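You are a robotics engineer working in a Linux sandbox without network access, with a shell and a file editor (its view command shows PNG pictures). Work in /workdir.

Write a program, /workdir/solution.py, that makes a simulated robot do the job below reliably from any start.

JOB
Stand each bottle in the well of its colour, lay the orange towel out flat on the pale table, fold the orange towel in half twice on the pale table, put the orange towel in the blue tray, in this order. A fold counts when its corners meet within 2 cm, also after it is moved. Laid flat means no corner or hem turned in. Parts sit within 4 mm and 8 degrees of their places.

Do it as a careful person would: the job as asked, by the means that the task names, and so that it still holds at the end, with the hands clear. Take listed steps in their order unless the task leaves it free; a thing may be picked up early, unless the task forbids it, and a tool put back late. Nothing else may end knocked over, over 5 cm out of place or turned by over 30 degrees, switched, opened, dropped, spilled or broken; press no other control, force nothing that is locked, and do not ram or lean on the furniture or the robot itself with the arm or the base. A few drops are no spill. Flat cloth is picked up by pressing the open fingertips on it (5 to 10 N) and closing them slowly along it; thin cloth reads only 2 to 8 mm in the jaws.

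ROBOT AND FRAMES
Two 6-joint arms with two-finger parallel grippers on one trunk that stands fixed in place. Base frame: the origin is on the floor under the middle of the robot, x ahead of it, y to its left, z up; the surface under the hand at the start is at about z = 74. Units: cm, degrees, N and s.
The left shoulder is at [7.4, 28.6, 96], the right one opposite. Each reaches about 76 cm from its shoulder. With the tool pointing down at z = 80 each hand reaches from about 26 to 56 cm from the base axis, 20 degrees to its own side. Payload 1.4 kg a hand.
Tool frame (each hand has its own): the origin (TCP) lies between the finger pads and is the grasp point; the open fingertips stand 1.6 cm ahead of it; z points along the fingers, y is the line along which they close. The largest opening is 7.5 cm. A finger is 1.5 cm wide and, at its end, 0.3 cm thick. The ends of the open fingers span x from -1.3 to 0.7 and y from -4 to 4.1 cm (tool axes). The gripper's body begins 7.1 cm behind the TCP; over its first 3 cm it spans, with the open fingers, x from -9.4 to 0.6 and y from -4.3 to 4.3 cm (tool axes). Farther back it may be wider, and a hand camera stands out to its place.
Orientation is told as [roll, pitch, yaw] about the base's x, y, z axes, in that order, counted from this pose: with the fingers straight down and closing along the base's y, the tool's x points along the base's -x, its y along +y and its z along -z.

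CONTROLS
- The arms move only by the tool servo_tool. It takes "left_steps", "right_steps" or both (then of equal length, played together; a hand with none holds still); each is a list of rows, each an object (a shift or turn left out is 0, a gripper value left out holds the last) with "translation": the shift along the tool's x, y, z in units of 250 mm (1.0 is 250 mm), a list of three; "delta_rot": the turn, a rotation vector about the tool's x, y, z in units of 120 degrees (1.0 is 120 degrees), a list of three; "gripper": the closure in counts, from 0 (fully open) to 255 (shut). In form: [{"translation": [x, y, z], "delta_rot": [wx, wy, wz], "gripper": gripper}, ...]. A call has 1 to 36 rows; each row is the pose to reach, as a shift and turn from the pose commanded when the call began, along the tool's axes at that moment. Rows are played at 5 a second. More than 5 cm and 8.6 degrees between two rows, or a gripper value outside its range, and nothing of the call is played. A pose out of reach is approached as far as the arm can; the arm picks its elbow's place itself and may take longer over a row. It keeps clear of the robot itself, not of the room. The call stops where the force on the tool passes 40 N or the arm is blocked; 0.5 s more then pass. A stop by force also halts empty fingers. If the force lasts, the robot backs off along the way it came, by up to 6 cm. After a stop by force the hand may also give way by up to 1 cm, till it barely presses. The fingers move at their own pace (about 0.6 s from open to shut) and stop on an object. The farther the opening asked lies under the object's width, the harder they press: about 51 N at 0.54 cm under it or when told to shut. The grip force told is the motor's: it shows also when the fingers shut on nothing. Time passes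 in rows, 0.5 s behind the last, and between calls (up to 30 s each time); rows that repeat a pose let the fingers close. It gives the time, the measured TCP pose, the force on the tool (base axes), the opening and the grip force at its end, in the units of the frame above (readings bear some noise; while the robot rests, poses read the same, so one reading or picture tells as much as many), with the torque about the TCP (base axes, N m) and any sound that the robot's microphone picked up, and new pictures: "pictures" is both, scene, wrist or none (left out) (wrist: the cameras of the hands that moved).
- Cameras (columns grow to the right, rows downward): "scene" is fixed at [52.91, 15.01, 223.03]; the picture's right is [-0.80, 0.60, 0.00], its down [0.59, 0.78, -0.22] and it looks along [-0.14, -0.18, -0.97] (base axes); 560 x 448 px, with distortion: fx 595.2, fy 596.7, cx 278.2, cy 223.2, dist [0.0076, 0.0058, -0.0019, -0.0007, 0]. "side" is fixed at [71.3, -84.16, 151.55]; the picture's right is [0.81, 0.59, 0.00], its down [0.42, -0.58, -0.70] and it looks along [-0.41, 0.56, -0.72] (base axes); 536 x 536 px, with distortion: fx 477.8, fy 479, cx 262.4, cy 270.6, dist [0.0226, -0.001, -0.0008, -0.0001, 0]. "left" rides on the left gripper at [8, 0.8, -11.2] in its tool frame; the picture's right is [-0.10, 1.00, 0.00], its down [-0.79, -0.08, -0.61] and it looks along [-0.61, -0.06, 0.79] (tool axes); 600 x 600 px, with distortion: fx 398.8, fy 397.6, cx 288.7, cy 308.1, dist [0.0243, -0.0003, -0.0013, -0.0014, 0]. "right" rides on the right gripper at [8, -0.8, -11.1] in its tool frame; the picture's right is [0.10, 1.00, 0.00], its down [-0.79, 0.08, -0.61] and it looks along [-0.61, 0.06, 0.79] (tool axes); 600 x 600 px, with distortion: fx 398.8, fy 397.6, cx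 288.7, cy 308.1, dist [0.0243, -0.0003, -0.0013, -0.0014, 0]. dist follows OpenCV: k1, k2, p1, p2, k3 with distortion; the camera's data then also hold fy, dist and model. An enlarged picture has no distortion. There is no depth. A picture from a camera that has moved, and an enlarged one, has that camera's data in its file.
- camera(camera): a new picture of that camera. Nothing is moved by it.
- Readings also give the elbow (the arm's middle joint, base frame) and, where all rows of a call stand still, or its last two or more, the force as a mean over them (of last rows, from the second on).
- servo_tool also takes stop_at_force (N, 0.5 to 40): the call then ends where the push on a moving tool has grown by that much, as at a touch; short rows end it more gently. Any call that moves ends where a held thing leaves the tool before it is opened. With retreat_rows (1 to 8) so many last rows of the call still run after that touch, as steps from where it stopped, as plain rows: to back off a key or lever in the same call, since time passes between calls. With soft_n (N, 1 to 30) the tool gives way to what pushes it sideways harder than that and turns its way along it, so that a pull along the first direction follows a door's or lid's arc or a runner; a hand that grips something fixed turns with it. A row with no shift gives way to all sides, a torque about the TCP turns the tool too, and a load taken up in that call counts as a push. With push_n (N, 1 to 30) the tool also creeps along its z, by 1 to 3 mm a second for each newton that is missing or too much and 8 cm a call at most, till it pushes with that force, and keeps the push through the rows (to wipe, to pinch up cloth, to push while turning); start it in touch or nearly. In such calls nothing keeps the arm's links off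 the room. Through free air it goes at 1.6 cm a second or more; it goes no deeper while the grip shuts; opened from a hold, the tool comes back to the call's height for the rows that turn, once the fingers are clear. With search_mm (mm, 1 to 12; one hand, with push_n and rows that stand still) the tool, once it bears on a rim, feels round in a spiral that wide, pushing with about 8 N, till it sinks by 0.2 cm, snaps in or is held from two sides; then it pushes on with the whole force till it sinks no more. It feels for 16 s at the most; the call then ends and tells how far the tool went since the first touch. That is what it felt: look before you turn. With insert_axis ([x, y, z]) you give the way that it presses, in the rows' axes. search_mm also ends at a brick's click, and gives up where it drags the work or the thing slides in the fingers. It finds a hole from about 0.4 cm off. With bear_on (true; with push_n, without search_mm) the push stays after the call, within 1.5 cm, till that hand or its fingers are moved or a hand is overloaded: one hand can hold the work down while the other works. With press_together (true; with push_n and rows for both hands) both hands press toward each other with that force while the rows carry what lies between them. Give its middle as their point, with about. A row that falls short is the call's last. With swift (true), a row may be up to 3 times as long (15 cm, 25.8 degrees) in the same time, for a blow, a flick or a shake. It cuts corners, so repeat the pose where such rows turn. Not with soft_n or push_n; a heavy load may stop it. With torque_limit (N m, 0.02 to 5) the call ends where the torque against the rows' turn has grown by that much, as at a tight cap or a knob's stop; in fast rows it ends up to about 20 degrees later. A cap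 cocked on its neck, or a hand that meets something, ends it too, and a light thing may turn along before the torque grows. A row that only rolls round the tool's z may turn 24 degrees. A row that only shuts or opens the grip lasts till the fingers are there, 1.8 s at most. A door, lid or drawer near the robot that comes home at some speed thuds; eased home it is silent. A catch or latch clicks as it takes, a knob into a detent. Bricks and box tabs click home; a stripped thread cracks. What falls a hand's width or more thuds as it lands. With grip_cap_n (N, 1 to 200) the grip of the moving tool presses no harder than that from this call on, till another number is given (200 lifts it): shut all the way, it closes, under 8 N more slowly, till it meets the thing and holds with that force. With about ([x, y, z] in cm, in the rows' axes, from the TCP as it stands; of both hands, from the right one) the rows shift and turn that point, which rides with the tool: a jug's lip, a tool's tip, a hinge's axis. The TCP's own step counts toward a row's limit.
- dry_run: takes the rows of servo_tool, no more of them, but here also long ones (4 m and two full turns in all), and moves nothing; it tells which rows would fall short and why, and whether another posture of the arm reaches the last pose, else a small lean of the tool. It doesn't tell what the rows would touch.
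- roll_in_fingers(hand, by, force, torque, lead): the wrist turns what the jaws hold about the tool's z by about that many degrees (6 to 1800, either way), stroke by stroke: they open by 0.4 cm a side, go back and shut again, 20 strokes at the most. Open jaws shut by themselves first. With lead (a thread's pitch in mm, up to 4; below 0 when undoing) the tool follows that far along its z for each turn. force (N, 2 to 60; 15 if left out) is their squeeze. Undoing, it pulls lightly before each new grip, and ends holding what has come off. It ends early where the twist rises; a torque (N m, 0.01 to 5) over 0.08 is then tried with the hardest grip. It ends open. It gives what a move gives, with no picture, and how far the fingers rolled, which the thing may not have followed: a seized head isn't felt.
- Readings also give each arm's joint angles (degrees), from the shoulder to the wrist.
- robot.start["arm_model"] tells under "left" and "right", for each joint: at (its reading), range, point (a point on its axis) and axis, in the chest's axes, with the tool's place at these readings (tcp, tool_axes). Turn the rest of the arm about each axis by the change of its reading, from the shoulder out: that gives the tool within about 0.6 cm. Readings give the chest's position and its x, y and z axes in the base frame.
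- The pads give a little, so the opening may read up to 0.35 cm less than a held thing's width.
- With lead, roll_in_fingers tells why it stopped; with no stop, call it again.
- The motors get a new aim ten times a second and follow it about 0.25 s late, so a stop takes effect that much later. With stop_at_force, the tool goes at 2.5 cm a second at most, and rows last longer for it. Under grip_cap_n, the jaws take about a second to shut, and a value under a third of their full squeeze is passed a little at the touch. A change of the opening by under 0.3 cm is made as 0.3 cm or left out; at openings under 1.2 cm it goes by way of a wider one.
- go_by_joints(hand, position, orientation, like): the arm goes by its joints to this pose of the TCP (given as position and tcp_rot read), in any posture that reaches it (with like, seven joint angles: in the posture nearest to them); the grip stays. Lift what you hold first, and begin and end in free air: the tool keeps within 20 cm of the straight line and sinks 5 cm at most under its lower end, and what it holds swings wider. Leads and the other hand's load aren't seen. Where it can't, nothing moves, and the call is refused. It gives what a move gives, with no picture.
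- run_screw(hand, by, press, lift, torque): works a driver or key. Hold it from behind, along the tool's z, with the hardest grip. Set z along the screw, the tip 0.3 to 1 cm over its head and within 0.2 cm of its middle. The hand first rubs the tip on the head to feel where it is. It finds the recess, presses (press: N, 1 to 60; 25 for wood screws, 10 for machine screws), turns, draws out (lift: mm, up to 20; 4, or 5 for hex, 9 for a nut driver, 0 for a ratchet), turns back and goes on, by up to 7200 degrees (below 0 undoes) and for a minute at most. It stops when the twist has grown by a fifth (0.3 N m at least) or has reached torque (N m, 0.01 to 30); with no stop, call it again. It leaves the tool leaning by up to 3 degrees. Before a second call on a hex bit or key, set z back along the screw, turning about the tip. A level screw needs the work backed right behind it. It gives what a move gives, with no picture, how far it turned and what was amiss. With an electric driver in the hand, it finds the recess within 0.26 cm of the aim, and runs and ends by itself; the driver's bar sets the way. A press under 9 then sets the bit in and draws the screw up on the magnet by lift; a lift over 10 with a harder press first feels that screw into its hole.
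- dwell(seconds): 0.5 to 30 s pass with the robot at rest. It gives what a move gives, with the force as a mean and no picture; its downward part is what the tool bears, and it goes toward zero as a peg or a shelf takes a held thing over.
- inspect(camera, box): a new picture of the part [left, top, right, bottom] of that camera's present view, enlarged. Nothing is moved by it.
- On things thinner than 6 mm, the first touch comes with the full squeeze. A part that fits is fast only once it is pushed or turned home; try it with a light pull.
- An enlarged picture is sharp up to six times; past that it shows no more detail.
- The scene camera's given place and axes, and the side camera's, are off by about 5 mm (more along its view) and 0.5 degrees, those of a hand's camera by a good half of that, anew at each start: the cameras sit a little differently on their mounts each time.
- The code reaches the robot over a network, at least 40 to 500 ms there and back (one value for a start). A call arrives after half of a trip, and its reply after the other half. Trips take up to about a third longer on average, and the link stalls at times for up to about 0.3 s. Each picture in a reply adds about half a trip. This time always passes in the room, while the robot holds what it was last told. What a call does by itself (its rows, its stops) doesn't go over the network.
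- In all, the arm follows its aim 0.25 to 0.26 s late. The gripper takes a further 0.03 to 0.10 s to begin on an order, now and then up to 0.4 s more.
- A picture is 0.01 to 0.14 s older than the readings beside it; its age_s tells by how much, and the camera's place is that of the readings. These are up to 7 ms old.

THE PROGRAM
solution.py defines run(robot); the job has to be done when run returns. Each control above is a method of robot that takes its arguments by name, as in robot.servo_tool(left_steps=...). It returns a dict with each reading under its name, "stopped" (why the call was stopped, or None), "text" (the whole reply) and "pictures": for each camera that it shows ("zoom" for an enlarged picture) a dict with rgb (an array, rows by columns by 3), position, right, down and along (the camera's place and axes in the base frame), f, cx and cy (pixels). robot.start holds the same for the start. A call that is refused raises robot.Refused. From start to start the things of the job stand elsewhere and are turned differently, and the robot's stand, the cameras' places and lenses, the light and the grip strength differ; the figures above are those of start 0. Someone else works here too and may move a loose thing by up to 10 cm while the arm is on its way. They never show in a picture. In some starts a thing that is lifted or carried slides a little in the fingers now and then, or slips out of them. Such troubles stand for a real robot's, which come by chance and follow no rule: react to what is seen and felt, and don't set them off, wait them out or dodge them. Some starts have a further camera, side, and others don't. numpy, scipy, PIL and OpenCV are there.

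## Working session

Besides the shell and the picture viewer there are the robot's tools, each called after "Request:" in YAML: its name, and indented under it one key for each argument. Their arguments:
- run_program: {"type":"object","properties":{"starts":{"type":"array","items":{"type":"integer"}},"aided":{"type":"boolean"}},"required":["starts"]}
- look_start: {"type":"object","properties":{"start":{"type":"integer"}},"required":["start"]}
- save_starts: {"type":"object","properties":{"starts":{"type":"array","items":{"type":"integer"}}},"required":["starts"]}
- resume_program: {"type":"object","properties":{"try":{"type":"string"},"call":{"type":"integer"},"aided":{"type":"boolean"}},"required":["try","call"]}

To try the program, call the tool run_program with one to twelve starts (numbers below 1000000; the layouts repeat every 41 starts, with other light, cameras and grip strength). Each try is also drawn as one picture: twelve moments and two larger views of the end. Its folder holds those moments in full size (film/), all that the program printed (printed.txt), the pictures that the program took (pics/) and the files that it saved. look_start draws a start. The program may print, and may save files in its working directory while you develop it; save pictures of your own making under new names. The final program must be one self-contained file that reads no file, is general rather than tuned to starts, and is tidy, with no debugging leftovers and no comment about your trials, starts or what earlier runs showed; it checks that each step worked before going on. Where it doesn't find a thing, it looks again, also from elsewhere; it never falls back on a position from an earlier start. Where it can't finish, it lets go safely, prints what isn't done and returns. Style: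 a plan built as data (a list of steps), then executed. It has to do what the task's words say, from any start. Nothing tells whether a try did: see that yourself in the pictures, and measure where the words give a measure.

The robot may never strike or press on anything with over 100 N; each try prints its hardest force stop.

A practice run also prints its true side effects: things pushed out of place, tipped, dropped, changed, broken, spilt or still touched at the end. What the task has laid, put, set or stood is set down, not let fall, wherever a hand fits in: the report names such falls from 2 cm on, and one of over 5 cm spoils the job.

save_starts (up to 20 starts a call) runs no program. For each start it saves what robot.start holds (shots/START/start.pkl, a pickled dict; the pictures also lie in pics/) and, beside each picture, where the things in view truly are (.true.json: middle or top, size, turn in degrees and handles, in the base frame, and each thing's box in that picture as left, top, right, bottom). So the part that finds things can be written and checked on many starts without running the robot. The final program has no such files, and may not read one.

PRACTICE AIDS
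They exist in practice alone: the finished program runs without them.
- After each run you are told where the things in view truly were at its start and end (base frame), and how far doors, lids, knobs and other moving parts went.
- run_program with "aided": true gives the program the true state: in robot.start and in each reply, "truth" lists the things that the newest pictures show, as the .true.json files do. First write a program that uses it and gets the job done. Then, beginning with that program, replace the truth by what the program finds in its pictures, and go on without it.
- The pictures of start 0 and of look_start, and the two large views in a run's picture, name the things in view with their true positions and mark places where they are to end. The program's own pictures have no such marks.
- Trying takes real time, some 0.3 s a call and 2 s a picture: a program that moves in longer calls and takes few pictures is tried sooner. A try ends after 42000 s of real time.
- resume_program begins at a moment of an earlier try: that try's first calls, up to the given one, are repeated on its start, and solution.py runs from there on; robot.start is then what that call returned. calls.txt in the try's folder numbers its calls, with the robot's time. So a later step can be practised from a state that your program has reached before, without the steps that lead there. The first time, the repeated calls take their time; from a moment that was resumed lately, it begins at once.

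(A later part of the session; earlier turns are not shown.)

View /workdir/viz/a.jpg

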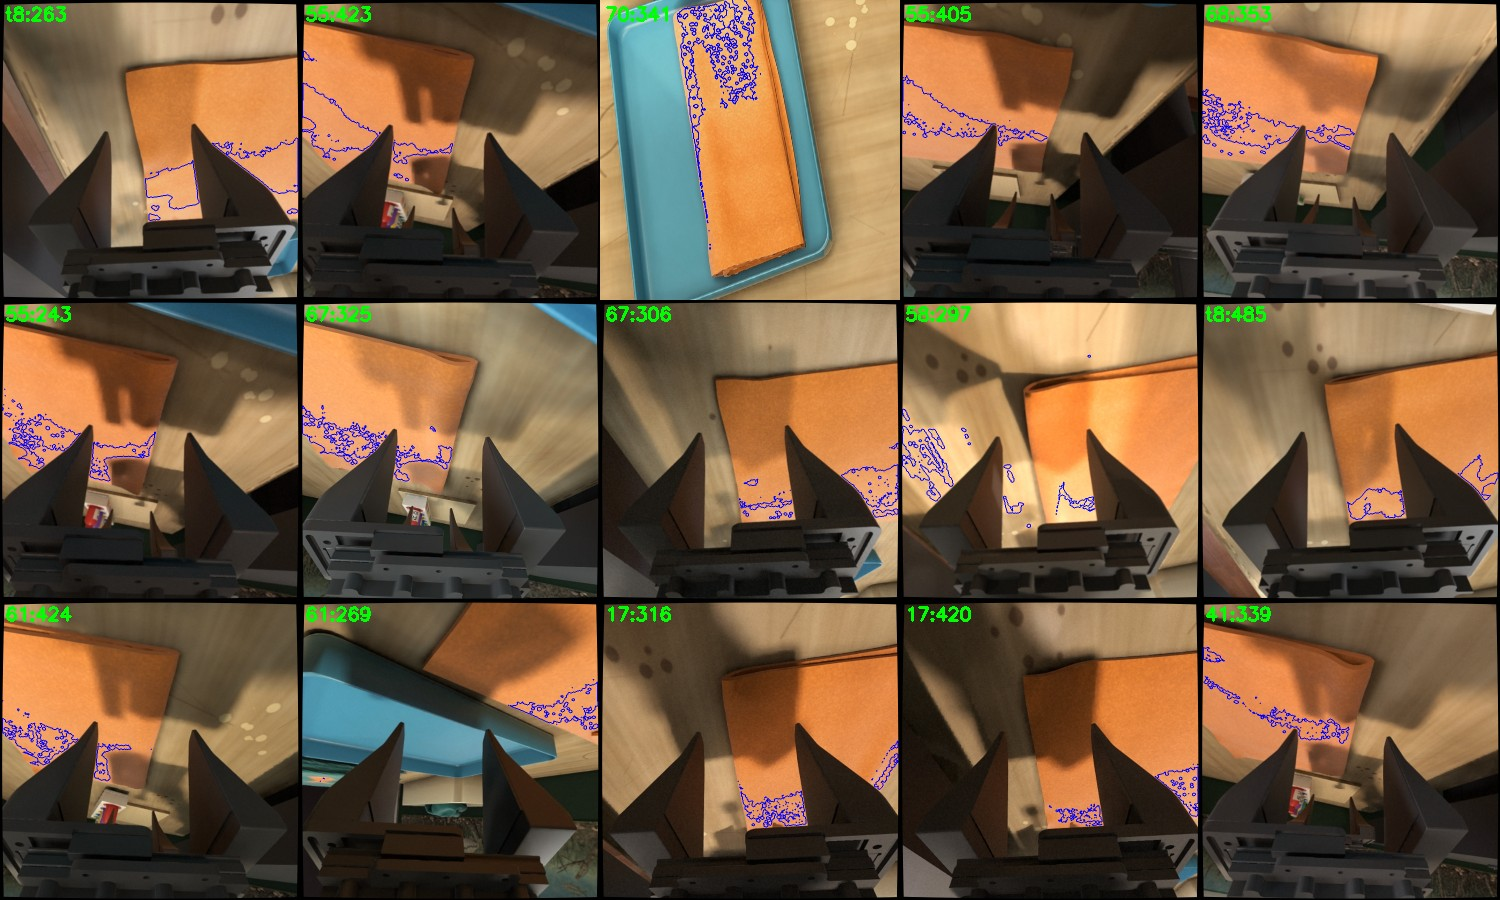

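```bash
cd /workdir && cat > /tmp/e7.py <<'EOF'
import sys; sys.path.insert(0,'/workdir/dev')
from ed import *
sub('p4_see','hue - 10 * glare)) < tolerance)','hue - 5 * glare)) < tolerance + 5 * glare)')
sub('p8_towel','cloth = coloured(view, "orange") & (view.rgb[..., 0] > 110)','cloth = coloured(view, "orange", 1.1) & (view.rgb[..., 0] > 110)')
sub('p8_towel','return np.mean(sample(coloured(view, "orange"), view.pixel(probes))) > 0.35','return np.mean(sample(coloured(view, "orange", 1.1), view.pixel(probes))) > 0.3')
sub('p8_towel','dbg("left lying", side, np.mean(sample(coloured(view, "orange"),','dbg("left lying", side, np.mean(sample(coloured(view, "orange", 1.1),')
EOF
python3 /tmp/e7.py && python3 dev/build.py all && sed -i 's/coloured(v, "orange")/coloured(v, "orange", 1.1)/' dev/c4.py && python3 dev/c4.py 082 | tr ' ' '\n' | grep -v "=0.00" | tr '\n' ' '; echo; for s in 66 67 55; do echo == $s; n=$(grep -n "cannot be made out" runs/085_start$s/log.txt | grep TROUBLE | head -1 | cut -d: -f1); sed -n "$((n-40)),${n}p" runs/085_start$s/log.txt | grep "lowest\|level pose\|BARRED\|TRUE\|TROUBLE\|carry" | cut -c1-200; done
```

```text
2874 lines
18:292l=0.56 19:134l=0.03 19:200l=0.01 19:222l=0.75 28:340l=0.01 29:144l=0.12 29:166r=0.04 29:189r=0.13 
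== 66
[163 233s]       TRUE [ 42.5 -13.6  74.3  34.8  -4.2  74.3  26.6  -3.5  77.4  23.4 -24.1  74.5] top 81.1 open 0.3 gaps03,12,01,23 [21.8   8.23 12.15 20.85]
[169 254s]   carry [('r', array([ 38.  ,  -4.4 , 109.25]), array([10., -5., 10.]))] 0.37
[169 254s]   carry [('r', array([ 38. ,  -4.4, 141. ]), array([10.,  0., 10.]))] 0.96
[170 259s] level pose left [38.42 -4.52 91.93] -70.0 72.0 0.0 0.3
[172 263s] level pose left [42.15 -2.19 98.56] -60.0 72.0 0.0 0.02
[174 266s] lowest [  5.51   3.5  -41.87] 0.01 [ 0.55 -0.84  0.02]
[174 266s]       TRUE [ 39.7 -13.2 113.   40.6   4.3  99.1  41.9  -1.3 118.2  41.2  -4.7 139.3] top 142.7 open 0.14 gaps03,12,01,23 [ 8.63  5.75 17.52  3.47]
[174 266s] level pose left [43.93 -1.02 99.05] -10.0 72.0 0.0 0.65
[176 270s] lowest [  2.24   8.23 -40.59] 1.39 [ 0.99 -0.04  0.11]
[176 270s]       TRUE [ 39.7 -13.2 113.   40.6   4.3  99.1  42.   -1.3 118.2  41.2  -4.7 139.3] top 142.7 open 0.15 gaps03,12,01,23 [ 8.63  5.77 17.52  3.49]
[176 270s] level pose left [ 40.66   3.71 100.34] -50.0 72.0 0.0 0.65
[178 272s] lowest [  2.12   8.43 -40.66] 1.47 [ 0.63 -0.77 -0.06]
[178 272s]       TRUE [ 39.6 -13.2 113.   40.6   4.3  99.1  42.   -1.3 118.2  41.2  -4.7 139.3] top 142.7 open 0.15 gaps03,12,01,23 [ 8.65  5.77 17.53  3.49]
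[178 272s] level pose left [ 40.54   3.91 100.27] 0.0 72.0 0.0 1.01
[180 276s] lowest [  2.31   8.29 -40.5 ] 1.63 [ 1.   -0.04  0.06]
[180 276s]       TRUE [ 39.6 -13.2 113.   40.5   4.3  99.1  41.9  -1.3 118.2  41.2  -4.7 139.3] top 142.7 open 0.15 gaps03,12,01,23 [ 8.65  5.77 17.52  3.47]
[180 276s] level pose left [ 40.73   3.77 100.43] -50.0 72.0 0.0 1.01
[182 280s] lowest [  2.35   8.28 -40.47] 1.61 [ 0.64 -0.77 -0.05]
[182 280s]       TRUE [ 39.6 -13.2 113.   40.5   4.3  99.1  41.9  -1.3 118.2  41.2  -4.7 139.3] top 142.7 open 0.15 gaps03,12,01,23 [ 8.65  5.77 17.52  3.47]
[182 280s] TROUBLE the hanging towel's end cannot be made out 
== 67
[191 281s]       TRUE [ 45.1 -30.3  74.3  40.6 -19.2  74.3  33.2 -14.8  74.3  24.2 -40.2  74.7] top 81.6 open 0.3 gaps03,12,01,23 [23.13  8.61 11.98 26.95]
[198 304s]   carry [('r', array([ 38.  ,  -7.15, 109.06]), array([-15., -15.,  30.]))] 1.08
[198 304s]   carry [('r', array([ 38.  ,  -7.15, 141.  ]), array([ 5.,  0., 10.]))] 0.6
[199 309s] level pose left [38.58 -7.3  92.1 ] -70.0 72.0 0.0 0.29
[201 313s] level pose left [35.97 -7.8  96.57] -80.0 72.0 0.0 0.04
[203 316s] lowest [ -3.61  -0.61 -42.51] 0.0 [ 0.1  -0.99  0.07]
[203 316s]       TRUE [ 43.3  -7.9 117.9  36.1  -4.2 142.1  41.8   2.3 108.2  34.   -9.4  98.3] top 142.1 open 0.13 gaps03,12,01,23 [ 9.42  8.65  8.1  14.06]
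[203 316s] level pose left [34.97 -7.91 98.59] -20.0 72.0 0.0 1.02
[205 319s] lowest [ -4.01  -0.44 -40.05] 2.5 [ 0.92 -0.36  0.17]
[205 319s]       TRUE [ 43.4  -7.7 117.9  36.1  -4.2 142.1  40.7   2.6 108.1  34.1  -9.8  98.3] top 142.1 open 0.13 gaps03,12,01,23 [ 9.53  8.21  8.1  14.05]
[205 319s] level pose left [ 34.57  -7.75 101.06] -80.0 72.0 0.0 0.99
[207 323s] lowest [ -4.19   0.04 -39.94] 2.37 [ 0.16 -0.99 -0.07]
[207 323s]       TRUE [ 43.3  -7.7 117.9  36.1  -4.2 142.1  41.6   2.6 108.2  34.3  -9.5  98.3] top 142.1 open 0.13 gaps03,12,01,23 [ 9.18  8.75  8.01 14.13]
[207 323s] level pose left [ 34.4   -7.26 101.16] -20.0 72.0 0.0 1.02
[209 326s] lowest [ -3.94   0.2  -40.18] 2.08 [ 0.93 -0.37  0.08]
[209 326s]       TRUE [ 43.5  -7.6 117.9  36.1  -4.2 142.1  41.7   2.7 108.3  35.3 -10.   98.4] top 142.1 open 0.13 gaps03,12,01,23 [ 8.54  8.89  8.14 14.22]
[209 326s] level pose left [ 34.64  -7.11 100.92] -80.0 72.0 0.0 1.04
[211 330s] lowest [ -3.87   0.19 -40.24] 2.15 [ 0.16 -0.98 -0.07]
[211 330s]       TRUE [ 43.3  -7.7 117.9  36.1  -4.2 142.1  41.3   2.6 108.2  34.5  -9.5  98.3] top 142.1 open 0.13 gaps03,12,01,23 [ 8.98  8.56  8.01 13.88]
[211 330s] TROUBLE the hanging towel's end cannot be made out 
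== 55
[267 547s] level pose left [ 35.36  -8.48 100.89] -80.0 72.0 0.0 0.08
[269 550s] lowest [ -3.73  -0.57 -34.84] 0.0 [ 0.11 -0.98  0.18]
[269 550s]       TRUE [ 42.4  -7.  109.5  31.   -5.9 126.9  41.5  -0.8 121.6  35.2 -11.9 106.6] top 142.4 open 0.12 gaps03,12,01,23 [ 8.71 11.67 11.45 12.76]
[269 550s] level pose left [ 34.45  -8.58 105.95] -30.0 66.0 0.0 1.0
[271 553s] lowest [ -3.33  -3.31 -32.99] 1.31 [ 0.81 -0.58  0.06]
[271 553s]       TRUE [ 42.5  -7.  109.5  31.   -5.9 126.9  41.5  -0.9 121.6  35.3 -11.9 106.6] top 142.4 open 0.12 gaps03,12,01,23 [ 8.71 11.63 11.55 12.63]
[271 553s] level pose left [ 34.85 -11.32 107.8 ] -80.0 72.0 0.0 0.63
[273 559s] lowest [ -3.86  -2.51 -32.89] 1.13 [ 0.13 -0.99 -0.03]
[273 559s]       TRUE [ 42.5  -7.  109.5  31.   -5.9 126.9  41.5  -0.9 121.6  35.2 -11.9 106.6] top 142.4 open 0.12 gaps03,12,01,23 [ 8.79 11.63 11.55 12.68]
[273 559s] level pose left [ 34.31 -10.52 109.8 ] -110.0 74.0 210.0 3.24
[278 572s] level pose left [38.18 -8.   91.74] -90.0 72.0 0.0 0.86
[280 579s] level pose left [ 36.18  -7.73 100.74] -90.0 72.0 0.0 0.03
[282 581s] lowest [ -3.36   0.38 -34.89] 0.0 [-0.08 -0.98  0.18]
[282 581s]       TRUE [ 42.2  -7.5 109.5  31.   -5.8 126.9  41.1  -0.6 121.7  35.  -11.9 106.6] top 142.4 open 0.11 gaps03,12,01,23 [ 8.44 11.36 11.33 12.84]
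[282 581s] level pose left [ 34.81  -7.62 105.85] -20.0 72.0 0.0 1.29
[284 586s] lowest [ -3.79  -2.48 -32.35] 1.97 [ 0.88 -0.45  0.16]
[284 586s]       TRUE [ 42.2  -7.5 109.5  31.   -5.9 126.9  41.   -0.6 121.7  35.3 -12.1 106.6] top 142.4 open 0.12 gaps03,12,01,23 [ 8.29 11.32 11.31 12.84]
[284 586s] level pose left [ 34.39 -10.49 108.39] -80.0 72.0 0.0 0.88
[286 589s] lowest [ -4.3   -1.61 -32.25] 1.74 [ 0.15 -0.99 -0.05]
[286 589s]       TRUE [ 42.2  -7.5 109.5  31.   -5.9 126.9  41.   -0.6 121.7  35.2 -12.1 106.6] top 142.4 open 0.11 gaps03,12,01,23 [ 8.38 11.32 11.31 12.88]
[286 589s] level pose left [ 33.88  -9.61 108.49] -30.0 72.0 0.0 0.7
[288 595s] lowest [ -4.5   -0.53 -31.56] 2.37 [ 0.85 -0.51  0.11]
[288 595s]       TRUE [ 42.2  -7.5 109.5  31.   -5.8 126.9  41.1  -0.6 121.7  35.2 -12.1 106.6] top 142.4 open 0.11 gaps03,12,01,23 [ 8.38 11.36 11.33 12.93]
[288 595s] level pose left [ 33.67  -8.53 109.18] -80.0 72.0 0.0 0.76
[290 599s] lowest [ -4.78  -0.3  -31.47] 2.26 [ 0.15 -0.99 -0.08]
[290 599s]       TRUE [ 42.2  -7.5 109.5  31.   -5.8 126.9  41.   -0.6 121.7  35.2 -12.1 106.6] top 142.4 open 0.11 gaps03,12,01,23 [ 8.38 11.27 11.33 12.88]
[290 599s] TROUBLE the hanging towel's end cannot be made out 
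```

```bash
cd /workdir && ls && wc -l src/*.py && ls runs | tail -15
```

```text
dev
pics
runs
shots
solution.py
src
src_bak050
src_bak055
src_bak056
src_bak058
src_bak059
src_bak060
src_bak061
src_bak062
src_bak063
src_bak066
src_bak068
src_bak069
src_bak070
src_bak071
src_bak072
src_bak074
src_bak076
src_bak077
src_bak078
src_bak079
src_bak080
src_bak081
src_bak082
src_bak085
start0
viz
     1 src/all.py
    57 src/cy2.py
    54 src/cyc.py
    79 src/dbg.py
    22 src/e1.py
    22 src/e2.py
    26 src/e3.py
    12 src/gj.py
    74 src/lib0.py
   105 src/old_p6.py
   521 src/p1_base.py
   196 src/p2_reach.py
   150 src/p3_calibrate.py
   345 src/p4_see.py
   383 src/p5_bottles.py
   138 src/p6_towel_see.py
   208 src/p7_cloth.py
   743 src/p8_towel.py
   110 src/p9_job.py
    23 src/pat.py
     7 src/pv.py
    13 src/res.py
    57 src/t1.py
    14 src/t10.py
    11 src/t11.py
    23 src/t12.py
    29 src/t13.py
     5 src/t14.py
     9 src/t15.py
    19 src/t16.py
     7 src/t17.py
     5 src/t18.py
     5 src/t19.py
    27 src/t2.py
    30 src/t20.py
    26 src/t21.py
    42 src/t22.py
    40 src/t23.py
    38 src/t24.py
    21 src/t25.py
    19 src/t26.py
    19 src/t27.py
    22 src/t28.py
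     5 src/t29.py
    40 src/t3.py
    15 src/t30.py
    42 src/t4.py
    40 src/t5.py
    35 src/t6.py
    37 src/t7.py
    19 src/t8.py
    15 src/t9.py
     2 src/tb.py
    29 src/tcommon.py
    18 src/te.py
    30 src/tfold.py
    51 src/tl.py
     6 src/tp.py
     2 src/tt.py
     2 src/tv.py
     2 src/tw.py
     7 src/var.py
  4154 total
082_start28
082_start29
084_start0
085_start41
085_start55
085_start58
085_start59
085_start61
085_start64
085_start65
085_start66
085_start67
085_start68
085_start69
085_start70
```

Request:
save_starts:
  starts: [0]

```text
shots/0: start.pkl, pics/000_scene.true.json, pics/000_right.true.json, pics/000_left.true.json, pics/000_side.true.json
```

```bash
cd /workdir && cat src/p6_towel_see.py && sed -n 1,330p src/p8_towel.py
```

```text
# ---------------------------------------------------------------- seeing the towel

TOWEL_LENGTH, TOWEL_WIDTH, LAYER = 44.8, 29.8, 0.6
# Points of the outline, anticlockwise and a quarter of a cm apart, and which of them are truly
# the towel's edge rather than that of the picture or of an arm.
Outline = namedtuple("Outline", "points sure")
# inward halves the corner; flaw is near 0 where it is square and sharp, with straight sides.
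Corner = namedtuple("Corner", "point inward angle flaw")
# Corners and sides run anticlockwise from the near left; ragged is the outline's distance from them.
Sheet = namedtuple("Sheet", "pose corners sides ragged")


def find_towel(view, hidden, height=LAYER):
    """The towel's outline in a view; hidden tells which points of the table cannot be seen."""
    orange = coloured(view, "orange")
    parts = patches(morph(mask_from_above(view, orange, TABLE), cv2.MORPH_OPEN, 3), 900)
    if not parts:
        raise Trouble("the orange towel is not in sight")
    extent = TABLE.point(np.argwhere(parts[0]))
    grid = Grid(extent.min(0) - 5, extent.max(0) + 5, 0.08)
    mask = morph(mask_from_above(view, orange, grid, TABLE_Z + 0.7 * height), cv2.MORPH_OPEN, 2)
    points = traced(mask, grid)
    beside = points + 0.7 * unit(np.cross(np.roll(points, -2, 0) - np.roll(points, 2, 0), UP))
    on_wood = minimum_filter1d(sample(wooden(view), view.pixel(beside)), 7, mode="wrap") > 0.9
    return Outline(points, view.shows(points, 4) & (on_wood | ~hidden(points)))


def traced(mask, grid):
    contours = cv2.findContours(mask.astype(np.uint8), cv2.RETR_EXTERNAL, cv2.CHAIN_APPROX_NONE)[0]
    if not contours:
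        raise Trouble("the orange towel cannot be made out")
    points = smoothed(grid.point(max(contours, key=cv2.contourArea)[:, 0, ::-1]), 2)
    along = np.r_[0, np.cumsum(norm(np.diff(points, axis=0)))]
    return np.stack([np.interp(np.arange(0, along[-1], 0.25), along, v) for v in points.T], -1)


def sharp_edges(shade, step):
    """How much more a picture changes across a short line than it does round about."""
    offsets, rises = at_height(step * (np.indices((31, 31)).T - 15), 0), []
    for facing in range(0, 180, 12):
        across, along, _ = (offsets @ turn("z", facing)).T
        kernels = (across * np.exp(-(across / width) ** 2 - (along / 0.7) ** 2) for width in (0.13, 0.45))
        fine, broad = (cv2.filter2D(shade, -1, kernel / np.sum(kernel * across)) for kernel in kernels)
        rises.append(np.minimum(abs(fine), (fine - broad) * np.sign(fine)))
    return np.max(rises, axis=0)


def find_top(view, outline, height):
    """The outline of the towel's top layer, whose edges shade the layers under it."""
    grid, z = Grid(outline.points.min(0) - 2, outline.points.max(0) + 2, 0.08), TABLE_Z + height
    cloth = mask_from_above(view, coloured(view, "orange"), grid, z)
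    green = view.from_above(view.rgb[..., 1].astype(np.float32), grid, z)
    edges = sharp_edges(np.log(green + 10), grid.step)
    plain = morph(cloth & (edges < 2.4 * np.median(edges[cloth])), cv2.MORPH_ERODE, 3)
    points = traced(morph((patches(plain) or [plain])[0], cv2.MORPH_DILATE, 6) & cloth, grid)
    return Outline(points, view.shows(points, 4))


def smoothed(loop, sigma):
    return gaussian_filter1d(loop, sigma, axis=0, mode="wrap")


def area_within(points):
    return np.cross(points, np.roll(points, -1, 0))[:, 2].sum() / 2


def find_corners(outline):
    """All places where the outline juts out."""
    loop = smoothed(outline.points, 1.2)
    near, middle, far = (np.array([np.roll(loop, -k, 0), np.roll(loop, k, 0)]) for k in (4, 10, 16))
    sides = unit(far - near)
    angle = (bearing(sides[1]) - bearing(sides[0])) % 360
    bent = norm(np.cross(middle - near, sides)).sum(0)
    blunt = norm(np.cross(outline.points - near, sides)).sum(0)
    flaw = ((angle - 88) / 15) ** 2 + (bent / 0.2) ** 2 + (np.maximum(blunt - 0.25, 0) / 0.3) ** 2
    jut = (bearing(middle[1] - loop) - bearing(middle[0] - loop)) % 360
    peaks = ((jut == minimum_filter1d(jut, 21, mode="wrap")) & (jut < 155)
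             & minimum_filter1d(outline.sure, 17, mode="wrap"))
    inward = unit(np.cross(UP, middle[0] - middle[1]))
    return [Corner(outline.points[k], inward[k], angle[k], flaw[k]) for k in np.flatnonzero(peaks)]


def sight_lowest(view):
    """The line of sight to the lowest point of the hanging towel, if that is in view."""
    mask = morph(coloured(view, "orange"), cv2.MORPH_OPEN, 3)
    for part in patches(mask, 1500):
        rays = unit(view.ray(np.argwhere(part)[:, ::-1]))
        if rays[:, 2].max() > 0.4:
            dbg_lowest(view, mask, unit(rays[rays[:, 2] < rays[:, 2].min() + 0.015].mean(0)))  #dbg
            return view.pose.p, unit(rays[rays[:, 2] < rays[:, 2].min() + 0.015].mean(0))
    return None


def crossing(sights, guess):
    """The point nearest to lines of sight, and by how much they miss it; guess settles what they leave open."""
    def misses(point):
        return np.array([np.cross(point - eye, ray) for eye, ray in sights])

    point = least_squares(lambda point: np.append(misses(point), 0.06 * (point - guess)[:2]), guess).x
    return point, norm(misses(point)).max()


def edge_between(left, right):
    """A frame in the middle of an edge, with its y toward the left end."""
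    return frame(at_height((left + right) / 2, TABLE_Z), bearing(left - right) - 90)


def fit_sheet(outline):
    """The four-sided figure that is nearest to an outline."""
    facing = (cv2.minAreaRect(outline.points[:, :2].astype(np.float32))[2] + 45) % 90 - 45
    corners = outline.points[(outline.points @ heading(facing + 135 + 90 * np.arange(4)).T).argmax(0)]
    sides = np.roll(corners, -1, 0) - corners
    inside = np.cross(unit(sides), outline.points[:, None] - corners)[..., 2].min(1)
    facing = bearing(sides[1] - sides[3] + np.cross(UP, sides[0] - sides[2]))
    return Sheet(frame(corners.mean(0), facing), corners, norm(sides), abs(inside).max())


def find_far_edge(outline, near, width):
    """The frame of the edge that stays on the table while the one at near is lifted."""
    points = outline.points[outline.sure]
    points = points[local(near, points)[:, 0] > 12]
    if len(points) < 40:
        raise Trouble("the towel's far edge is not in sight")
    guess = Pose(placed(near, [np.percentile(local(near, points)[:, 0], 85), 0, 0]), near.R)
    points = points[local(guess, points)[:, 0] > -9]
    spread = np.array([5, 2, 0, 0, 0, 8])

    def misses(values):
        seen = local(moved(guess, values * spread), points)
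        return np.r_[np.maximum(seen[:, 0], abs(seen[:, 1]) - width / 2) / 0.3, values]

    return moved(guess, spread * least_squares(misses, np.zeros(6), loss="soft_l1").x)


def corner_reach(points, pose, radius=1.0):
    """How far points reach outward along both axes of a frame, at its far and its near corners."""
    seen = local(pose, points)[:, :2] * np.array([[1, 1], [1, -1], [-1, 1], [-1, -1]])[:, None]
    return np.array([q[norm(q - q[q.sum(1).argmax()]) < radius].max(0) for q in seen])
# ---------------------------------------------------------------- laying the towel flat

WORK_AREA = Grid((17, -62), (70, 16), 4)
HIGH_REACH = 73.8
TRAY_RIM = np.vstack(np.linspace(*(np.roll(rectangle(*TRAY_SIZE[:2]), k, 0) for k in (0, 1)), 16)[1:-1])


def see_tray(rig, view):
    return find_tray(view, behind_arms(rig, view.table_points()))


def survey_towel(rig, room):
    """With the arms out of the way, find the tray and the towel's outline, and check the bottles."""
    raise_hands(rig, room.obstacles())
    clear_view(rig, np.vstack([*WORK_AREA.points(), placed(room.holder.pose, WELLS + 5 * UP)]),
               room.obstacles())
    whole, hidden = rig.look(TABLE.corners()), partial(behind_arms, rig)
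    if not all(shows_seated(whole, room, colour) or hidden(room.over_well(colour, 4).p)
               for colour in filter(room.seated, COLOURS)):
        dbg("RESURVEY")  #dbg
        room.bottles = {}
        survey_bench(rig, room)
    with contextlib.suppress(Trouble):
        room.tray = first_found(partial(see_tray, rig), [whole], views_from_elsewhere(rig, room))
    rough = first_found(partial(find_towel, hidden=hidden), [whole], views_from_elsewhere(rig, room))
    view = view_of(rig, room, np.vstack([rough.points[::8] + way for way in circle(3, count=8)]))
    room.towel = find_towel(view, hidden, room.layers * LAYER)
    room.top = find_top(view, room.towel, room.layers * LAYER)
    if room.under is not None:
        measure_fold(room)
    dbg_towel(room)  #dbg


def plan_lane(obstacles):
    """The room beside the flat towel where it fits best, and the frame of its near edge there."""
    x, y, facing = combinations((23, 25, 27), np.arange(-24, 3, 0.5), range(-16, 17, 4))
    x += abs(facing) / 5
    hems = at_height(combinations(np.linspace(-3, 48, 35), TOWEL_WIDTH * np.r_[-0.5, 0.5]).T, 0)
    points = at_height(np.c_[x, y], BOARD_Z)[:, None] + hems @ turn_by(-facing[:, None] * UP)
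    gap = np.min([box_distance(box, at_height(points, box.pose.p[2])).min(1) for box in obstacles], 0)
    beyond = norm(points[:, -1] - at_height(shoulder("left"), BOARD_Z)) + 2.3 - HIGH_REACH
    best = np.argmin(np.maximum(6 - gap, 0) ** 2 + 99 * (gap < -0.4) + ((x - 23) / 2) ** 2
                     + ((y + 5) / 8) ** 2 + (facing / 8) ** 2 + np.maximum(beyond, 0) ** 2 / 1.2)
    return gap[best], frame([x[best], y[best], TABLE_Z], facing[best])


def plan_tray_way(room, goal):
    """The cost and the frames that take the tray to a goal, round the towel and over little new ground."""
    share = np.linspace(0, 1, 13)
    bow_x, bow_y, lag = combinations(range(-15, 16, 3), range(-15, 16, 3), (-1, 0, 1))
    bulge, (first, last) = share * (1 - share), (bearing(pose.R[:, 0]) for pose in (room.tray, goal))
    ways = Pose(room.tray.p + np.outer(share, goal.p - room.tray.p)
                + 4 * bulge[:, None] * at_height(np.c_[bow_x, bow_y], 0)[:, None],
                turn_by((first + (last - first) * (share + np.outer(lag, bulge)))[..., None] * UP))
    rims = ways.p[..., None, :] + TRAY_RIM @ np.swapaxes(ways.R, -1, -2)
    sheet, obstacles = fit_sheet(room.towel), room.obstacles(but=["tray"])
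    if room.in_tray() < 0.4:
        obstacles.append(slab(sheet.pose, np.r_[sheet.sides[[1, 0]], 3]))
    gap = np.min([box_distance(box, at_height(rims, box.pose.p[2])).min(-1) for box in obstacles], 0)
    nearest, rightmost = np.moveaxis(rims.min(2), -1, 0)[:2]
    cost = (2 * np.maximum(2.5 - gap, 0) ** 2 + np.maximum(14 - nearest, 0) ** 2 / 2
            + np.maximum(rightmost[0, [0, -1]].min() - rightmost, 0) ** 2 / 6).max(1)
    cost += (bow_x ** 2 + bow_y ** 2) / 300 + lag ** 2 / 4
    k = cost.argmin(); dbg("tray way", cost[k], bow_x[k], bow_y[k], lag[k], "gap", gap[k].min(), "near", nearest[k].min(), "right", rightmost[k].min() - rightmost[0, [0, -1]].min())  #dbg
    return cost.min(), chosen(ways, cost.argmin())


def move_tray(rig, room, goal):
    """Grip a long wall of the tray, and slide the tray to its goal, or as far as the wrist can turn."""
    hand, tray, obstacles = "right", room.tray, room.obstacles(but=["tray"])
    frames = plan_tray_way(room, goal)[1]
    along, side, yaw, lean = combinations(range(-10, 11, 5), (1, -1), (0, 180), range(-24, 25, 8))
    grips = tip_pose(at_height(np.c_[along, side * (TRAY_SIZE[1] / 2 - 0.15)], 1.7), attitude(yaw, lean))
    ways = joined(frames, chosen(grips, np.s_[:, None]))
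    cloth = norm((ways.p[:, :1] - room.towel.points)[..., :2]).min(1)
    cost = np.maximum.accumulate(sum(awkwardness(rig, hand, poses, obstacles, 5.0)
                                     for poses in (ways, aloft(ways))), 1)
    cost += ((lean / 15) ** 2 + (along / 10) ** 2 + np.maximum(5 - cloth, 0) ** 2)[:, None]
    cost += np.r_[[np.inf] * 5, np.arange(14, 7, -1), 0]
    best, last = np.unravel_index(cost.argmin(), cost.shape)
    dbg("tray grip", cost.min(), along[best], side[best], yaw[best], lean[best], float(last))  #dbg
    if np.isinf(cost.min()):
        raise Trouble("the tray's wall is out of reach")
    start, *way = (chosen(ways, (best, k)) for k in range(last + 1))
    hover(rig, {hand: start}, room.obstacles(), 5.0)
    with contextlib.suppress(Trouble):
        room.tray = see_tray(rig, rig.look(TABLE.corners()))
    if not tray_is_at(room, tray, 2):
        raise Trouble("the tray is not where it was")
    room.tray_home = room.tray_home or tray
    rig.go(hand, start, stop_at_force=15)
    rig.set_jaws([hand], 0.0, rest=2)
    dbg("tray held", rig.arms[hand].opening, rig.arms[hand].pose.p - start.p)  #dbg
    stopped = pursue(rig, {hand: [shifted(pose, 0.2 * UP) for pose in way]}, speed=9, loaded=True)
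    room.tray = tray if stopped else chosen(frames, last)
    rig.set_jaws([hand], 3.4, rest=1, loaded=True)
    rig.move({hand: [shifted(rig.arms[hand].aim, 4 * UP)]})
    survey_towel(rig, room)
    dbg("tray moved", stopped, room.tray.p - goal.p, bearing(room.tray.R[:, 0]) - bearing(goal.R[:, 0]))  #dbg


def tray_is_at(room, place, tolerance):
    return norm(placed(room.tray, TRAY) - placed(place, TRAY)).max() < tolerance


def tray_aside(room, by):
    """The tray's frame if it stands so much to the right of where it was found."""
    home = room.tray_home or room.tray
    return shifted(home, -by * home.R[:, 1])


def spare_room(room, tray):
    """The room beside the flat towel if the tray stands there."""
    return plan_lane(room.obstacles(but=["tray"]) + [slab(tray, TRAY_SIZE, 0.5)])[0]


def has_room(room):
    return spare_room(room, room.tray) > 3.6


def make_room(rig, room):
    """Move the tray as far aside from its own place as the towel needs, over bare table only."""
    need = next((by for by in (0, 3, 4.5, 6, 7.5, 9) if spare_room(room, tray_aside(room, by)) > 4.3), 10)
    beyond = np.arange(3.0, need + 3.5)
    rows = placed(tray_aside(room, TRAY_SIZE[1] / 2), at_height(combinations(-beyond, range(-17, 18))[::-1].T, 0))
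    view = view_of(rig, room, rows)
    free = wooden(view) | coloured(view, "pale blue")
    taken = (sample(free, view.pixel(rows)) < 0.5) & view.shows(rows, 2) & ~behind_arms(rig, rows)
    dbg("make room", need, taken.reshape(len(beyond), -1).mean(1))  #dbg
    by = np.min(beyond[taken.reshape(len(beyond), -1).mean(1) > 0.15] - 1.5, initial=need)
    move_tray(rig, room, tray_aside(room, by))


def confirm_towel(rig, room, hand, point):
    """Make sure, by the camera of a hovering hand, that the towel still lies as it did at this point."""
    view, loop = rig.hand_view(hand), room.towel.points
    inward = unit(np.cross(UP, np.roll(loop, -8, 0) - np.roll(loop, 8, 0)))
    near = norm((loop - point)[:, :2]) < 9
    bare = wooden(view) & (tint(view)[..., 0] < 0.24)
    cloth = coloured(view, "orange", 1.1) & (view.rgb[..., 0] > 110)
    for depth, wrong in ((2.5, bare), (-2.5, cloth)):
        probes = np.array([at_height(loop + depth * inward, z)[near] for z in (TABLE_Z, point[2])])
        seen = view.shows(probes).all(0)
        dbg("confirm", hand, depth, seen.sum(), np.sum(sample(wrong, view.pixel(probes)).min(0) > 0.5))  #dbg
        if np.sum(sample(wrong, view.pixel(probes)).min(0) > 0.5) > 0.3 * seen.sum() + 3:
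            raise Trouble("the towel is not where it was")


def take_corners(rig, room, corners, pinches, then, freedom):
    """Pinch up all layers at two corners of the towel; gives the hands' poses, and the points that they pinned.

    After a miss, the jaws are tilted otherwise, and in the end less is asked of their reading.
    """
    tilt, thickness = (0, 3, 6, -3)[room.misses % 4], min(0.3 * (room.layers - 1), 0.6) / (1 + room.misses // 2)
    pinches = {hand: pinch._replace(tilt=pinch.tilt + tilt) for hand, pinch in pinches.items()}
    cost, poses = plan_pinches(rig, pinches, room.obstacles(), freedom, then, play=3.3 * freedom)
    dbg("take corners", cost, {h: (yaw_of(p.R).round(), p.R[:, 2]) for h, p in poses.items()})  #dbg
    room.misses += 1
    if np.isinf(cost):
        raise Trouble("the towel's corners are out of reach")
    hover(rig, poses, room.obstacles(), pinches["left"].opening)
    for hand, corner in zip(HANDS, corners):
        confirm_towel(rig, room, hand, at_height(corner, pinches[hand].anchor[2] + 0.8))
    pinned = pinch_cloth(rig, pinches, poses, room.obstacles(), EMPTY_JAWS + thickness)
    room.misses = 0
    dbg_hold(rig)  #dbg
    return poses, pinned


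def corner_pairs(outline):
    """Pairs of a left and a right corner, the likeliest ends of a near, short edge first."""
    pairs = []
    for left, right in itertools.permutations(find_corners(outline), 2):
        line, apart = edge_between(left.point, right.point), norm(left.point - right.point)
        facing = abs(bearing(line.R[:, 0]))
        if facing < 100 and 9 < apart < 36:
            cloth = local(line, outline.points)[:, 0]
            doubt = (np.sqrt(min(left.flaw, 16)) + np.sqrt(min(right.flaw, 16))
                     + max(facing - 30, 0) / 10 + line.p[0] / 4 + min(-cloth.min(), cloth.max()) / 3
                     + abs(apart - TOWEL_WIDTH) / (4 if apart < TOWEL_WIDTH else 2))
            pairs.append((doubt, left, right))
    return [pair[1:] for pair in sorted(pairs, key=itemgetter(0))]


def open_edge(outline):
    """The left and right end of a short edge that lies open toward the robot, if there is one."""
    if area_within(outline.points) < 0.5 * TOWEL_LENGTH * TOWEL_WIDTH:
        return None
    for left, right in corner_pairs(outline):
        facing = bearing(left.point - right.point) - 90
        if (abs(norm(left.point - right.point) - TOWEL_WIDTH + 0.8) < 1.8 and abs(facing) < 45
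                and all(corner.flaw < 6 and abs(wrapped(bearing(corner.inward) - facing + 45 * side)) < 20
                        for corner, side in ((left, 1), (right, -1)))):
            return left.point, right.point
    return None


def tip_pinches(room, tip):
    """Pinches at a tip of the towel, and beside it in case it lies against something.

    With both fingertips on a folded towel, a pinch takes the top layer alone and so undoes the folds.
    """
    outline, depth, jaws = (room.top, 7.0, (5.4, 3.0)) if room.layers > 1 else (room.towel, 4.3, (6.2, 8.0))
    depth, height = depth + 0.5 * (room.misses % 3), 0.8 + room.layers * LAYER
    for steps in (0, 10, -10, 20, -20):
        loop = np.roll(outline.points, -norm(outline.points - tip).argmin() - steps, 0)
        inward = unit(np.cross(UP, loop[10] - loop[-10]))
        yield Pinch(loop[0] + depth * inward + height * UP, bearing(inward), *jaws)


def take_tip(rig, room, lane, hands, tips):
    """Pinch up the first of these tips that is in reach; gives the hand and its yaw to the cloth."""
    for tip, hand in itertools.product(tips, hands):
        later = Pose(placed(lane, [15, 12 * HANDS[hand], 10]), lane.R @ turn("z", -18 * HANDS[hand]))
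        for pinch in tip_pinches(room, tip):
            then = {hand: joined(later, inverted(frame(pinch.anchor, pinch.inward)))}
            # Only one way round leaves the wrist the turn that it needs to hang the towel up.
            cost, poses = plan_pinches(rig, {hand: pinch}, room.obstacles(), 12, then, [90 * HANDS[hand]])
            dbg("tip", hand, pinch.anchor, round(pinch.inward), cost)  #dbg
            if np.isfinite(cost):
                hover(rig, poses, room.obstacles(), pinch.opening)
                room.misses += 1
                pinch_cloth(rig, {hand: pinch}, poses, room.obstacles())
                room.tries["unfolding"] += int(room.gap < np.inf)
                room.misses, room.layers, room.laid, room.gap = 0, 1, None, np.inf
                return hand, yaw_to_cloth(pinch, poses[hand])
    raise Trouble("no tip of the towel is in reach")


def tips_near(outline, spot, spread):
    """The outline's tips, those first that are likeliest the corner which is looked for at a spot."""
    return [corner.point for corner in sorted(find_corners(outline), key=lambda corner: (
        norm(corner.point - spot) / spread + np.sqrt(min(corner.flaw, 25))))]


# The yaw of a hand to cloth that it caught from below, and that so leaves it on its camera's side.
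CAUGHT = 180
HANG_HEIGHT = 67.0
# How long the towel hangs from a hand that holds it doubled, near a corner, and right at one.
HALF_DIAGONAL, ROUGH_DIAGONAL, TRUE_DIAGONAL = 37.0, 43.5, 47.5
# The places (back, down) from which a hand comes to catch the hanging towel's end.
CATCHING = [(9, 2.5), (6, 2.5), (3, 2.5), (-0.3, 2.5), (-0.3, 0)]


def hang(rig, room, lane, hand, yaw):
    """Let the towel hang from one hand alone, high over the lane."""
    other = opposite(hand)
    if rig.arms[other].opening < 3:
        rig.set_jaws([other], FULL_OPENING, rest=2)
    raise_hands(rig, room.obstacles(), [other])
    make_way(rig, other, room.obstacles() + [hanging_room(rig, hand)])
    over = partial(station, {hand: yaw}, Pose(lane.p * [1, 0.55, 1], lane.R), 15)
    halfway = (rig.arms[hand].tip[2] - TABLE_Z + HANG_HEIGHT) / 2
    carry(rig, [over(halfway, 0, -110, 60, 45), over(HANG_HEIGHT, 0, -180, 40, 90)], room.obstacles(), speed=18)


def hanging_room(rig, hand):
    return Box(frame(rig.arms[hand].tip - 28 * UP, 0), 16 * UP, 9.0)


def level_poses(rig, hand, point, obstacles, places, lean, roll, dislike):
    """Nearly level poses that face a point from these places (back, down).

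    dislike gives the cost of the bearing that they face.
    """
    yaw, more, twist = combinations(range(-140, 141, 10), (-20, -13, -6, 0, 6), (-30, -15, 0, 15, 30))
    R = attitude(yaw, lean + more) @ turn_by(np.outer(roll + twist, UP))
    poses = [Pose(point - back * heading(yaw) - down * UP, R) for back, down in places]
    motion = norm(inverse(hand, poses[0]) - inverse(hand, rig.arms[hand].aim))
    obstacles, other = obstacles + [PLATE_BERTH, ball(shoulder(hand), 8.5)], rig.arms[opposite(hand)].aim
    cost = dislike(yaw) + (more / 12) ** 2 + (twist / 25) ** 2 + (motion / 150) ** 2 + np.max(
        [awkwardness(rig, hand, pose, obstacles, FULL_OPENING, other) for pose in poses], axis=0)
    k = cost.argmin(); dbg("level pose", hand, point, yaw[k], lean + more[k], roll + twist[k], cost[k])  #dbg
    if np.isinf(cost.min()):
        raise Trouble("the hanging towel's end is out of reach")
    return [chosen(pose, cost.argmin()) for pose in poses]


def find_lowest(rig, room, hand):
    """The lowest point of the hanging towel, as a hand's camera sees it from two sides at its level."""
    top, obstacles = rig.arms[opposite(hand)].tip, room.obstacles()
    lowest, sights, barred = top - 49 * UP, [], []

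    def tried_already(yaw):
        return sum((np.maximum(45 - abs(wrapped(yaw - bearing(way))), 0) / 12) ** 2
                   for way in barred + [ray for _, ray in sights[-1:]])

    for _ in range(6):
        pose, = level_poses(rig, hand, lowest, obstacles, [(15, -4)], 72, 0, tried_already)
        try:
            approach(rig, {hand: pose}, obstacles + [hanging_room(rig, opposite(hand))],
                     opening=FULL_OPENING, rest=1)
        except Trouble:
            dbg("BARRED", sys.exc_info()[1])  #dbg
            barred.append(pose.R[:, 2])
            continue
        sight = sight_lowest(rig.hand_view(hand))
        if not sight:
            lowest = top + 0.75 * (lowest - top)
        elif abs(sight[1][2]) > 0.22:
            lowest = lowest + 0.7 * (crossing([sight], lowest)[0] - lowest)
        else:
            sights = sights[-1:] + [sight]
            lowest, miss = crossing(sights, lowest)
            dbg("lowest", lowest - top, miss, sight[1]); dbg("     ", *_true_towel())  #dbg
            if sights[0][1] @ sight[1] < 0.95 and miss < 1.3 and norm((lowest - top)[:2]) < 16:
                return lowest
        lowest = top + np.clip(lowest - top, [-10, -10, -55], [10, 10, -22])
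    raise Trouble("the hanging towel's end cannot be made out")


def catch_lowest(rig, room, hand):
    """Take the lowest point of the hanging towel, which is always a corner.

    The hand comes from its own side, so that the towel does not wind round its arm later, and
    with its camera up, so that its slanting fingers reach no cloth higher up.
    """
    top, obstacles = rig.arms[opposite(hand)].tip, room.obstacles()
    for attempt in range(3):
        goal = find_lowest(rig, room, hand) + (1.9 + 0.7 * attempt) * UP
        start, *way = level_poses(rig, hand, goal, obstacles, CATCHING, 80, 180,
                                  lambda yaw: heading(yaw) @ (goal - top) / 4 + 3 * (HANDS[hand] * yaw > -45))
        approach(rig, {hand: start}, obstacles + [hanging_room(rig, opposite(hand))])
        rig.go(hand, *way, speed=14)
        if PICS: rig.hand_view(hand)  #dbg
        rig.set_jaws([hand], 0.0)
        for _ in range(3):
            rig.call("dwell", seconds=0.8)
            if rig.arms[hand].opening < 1:
                break
```

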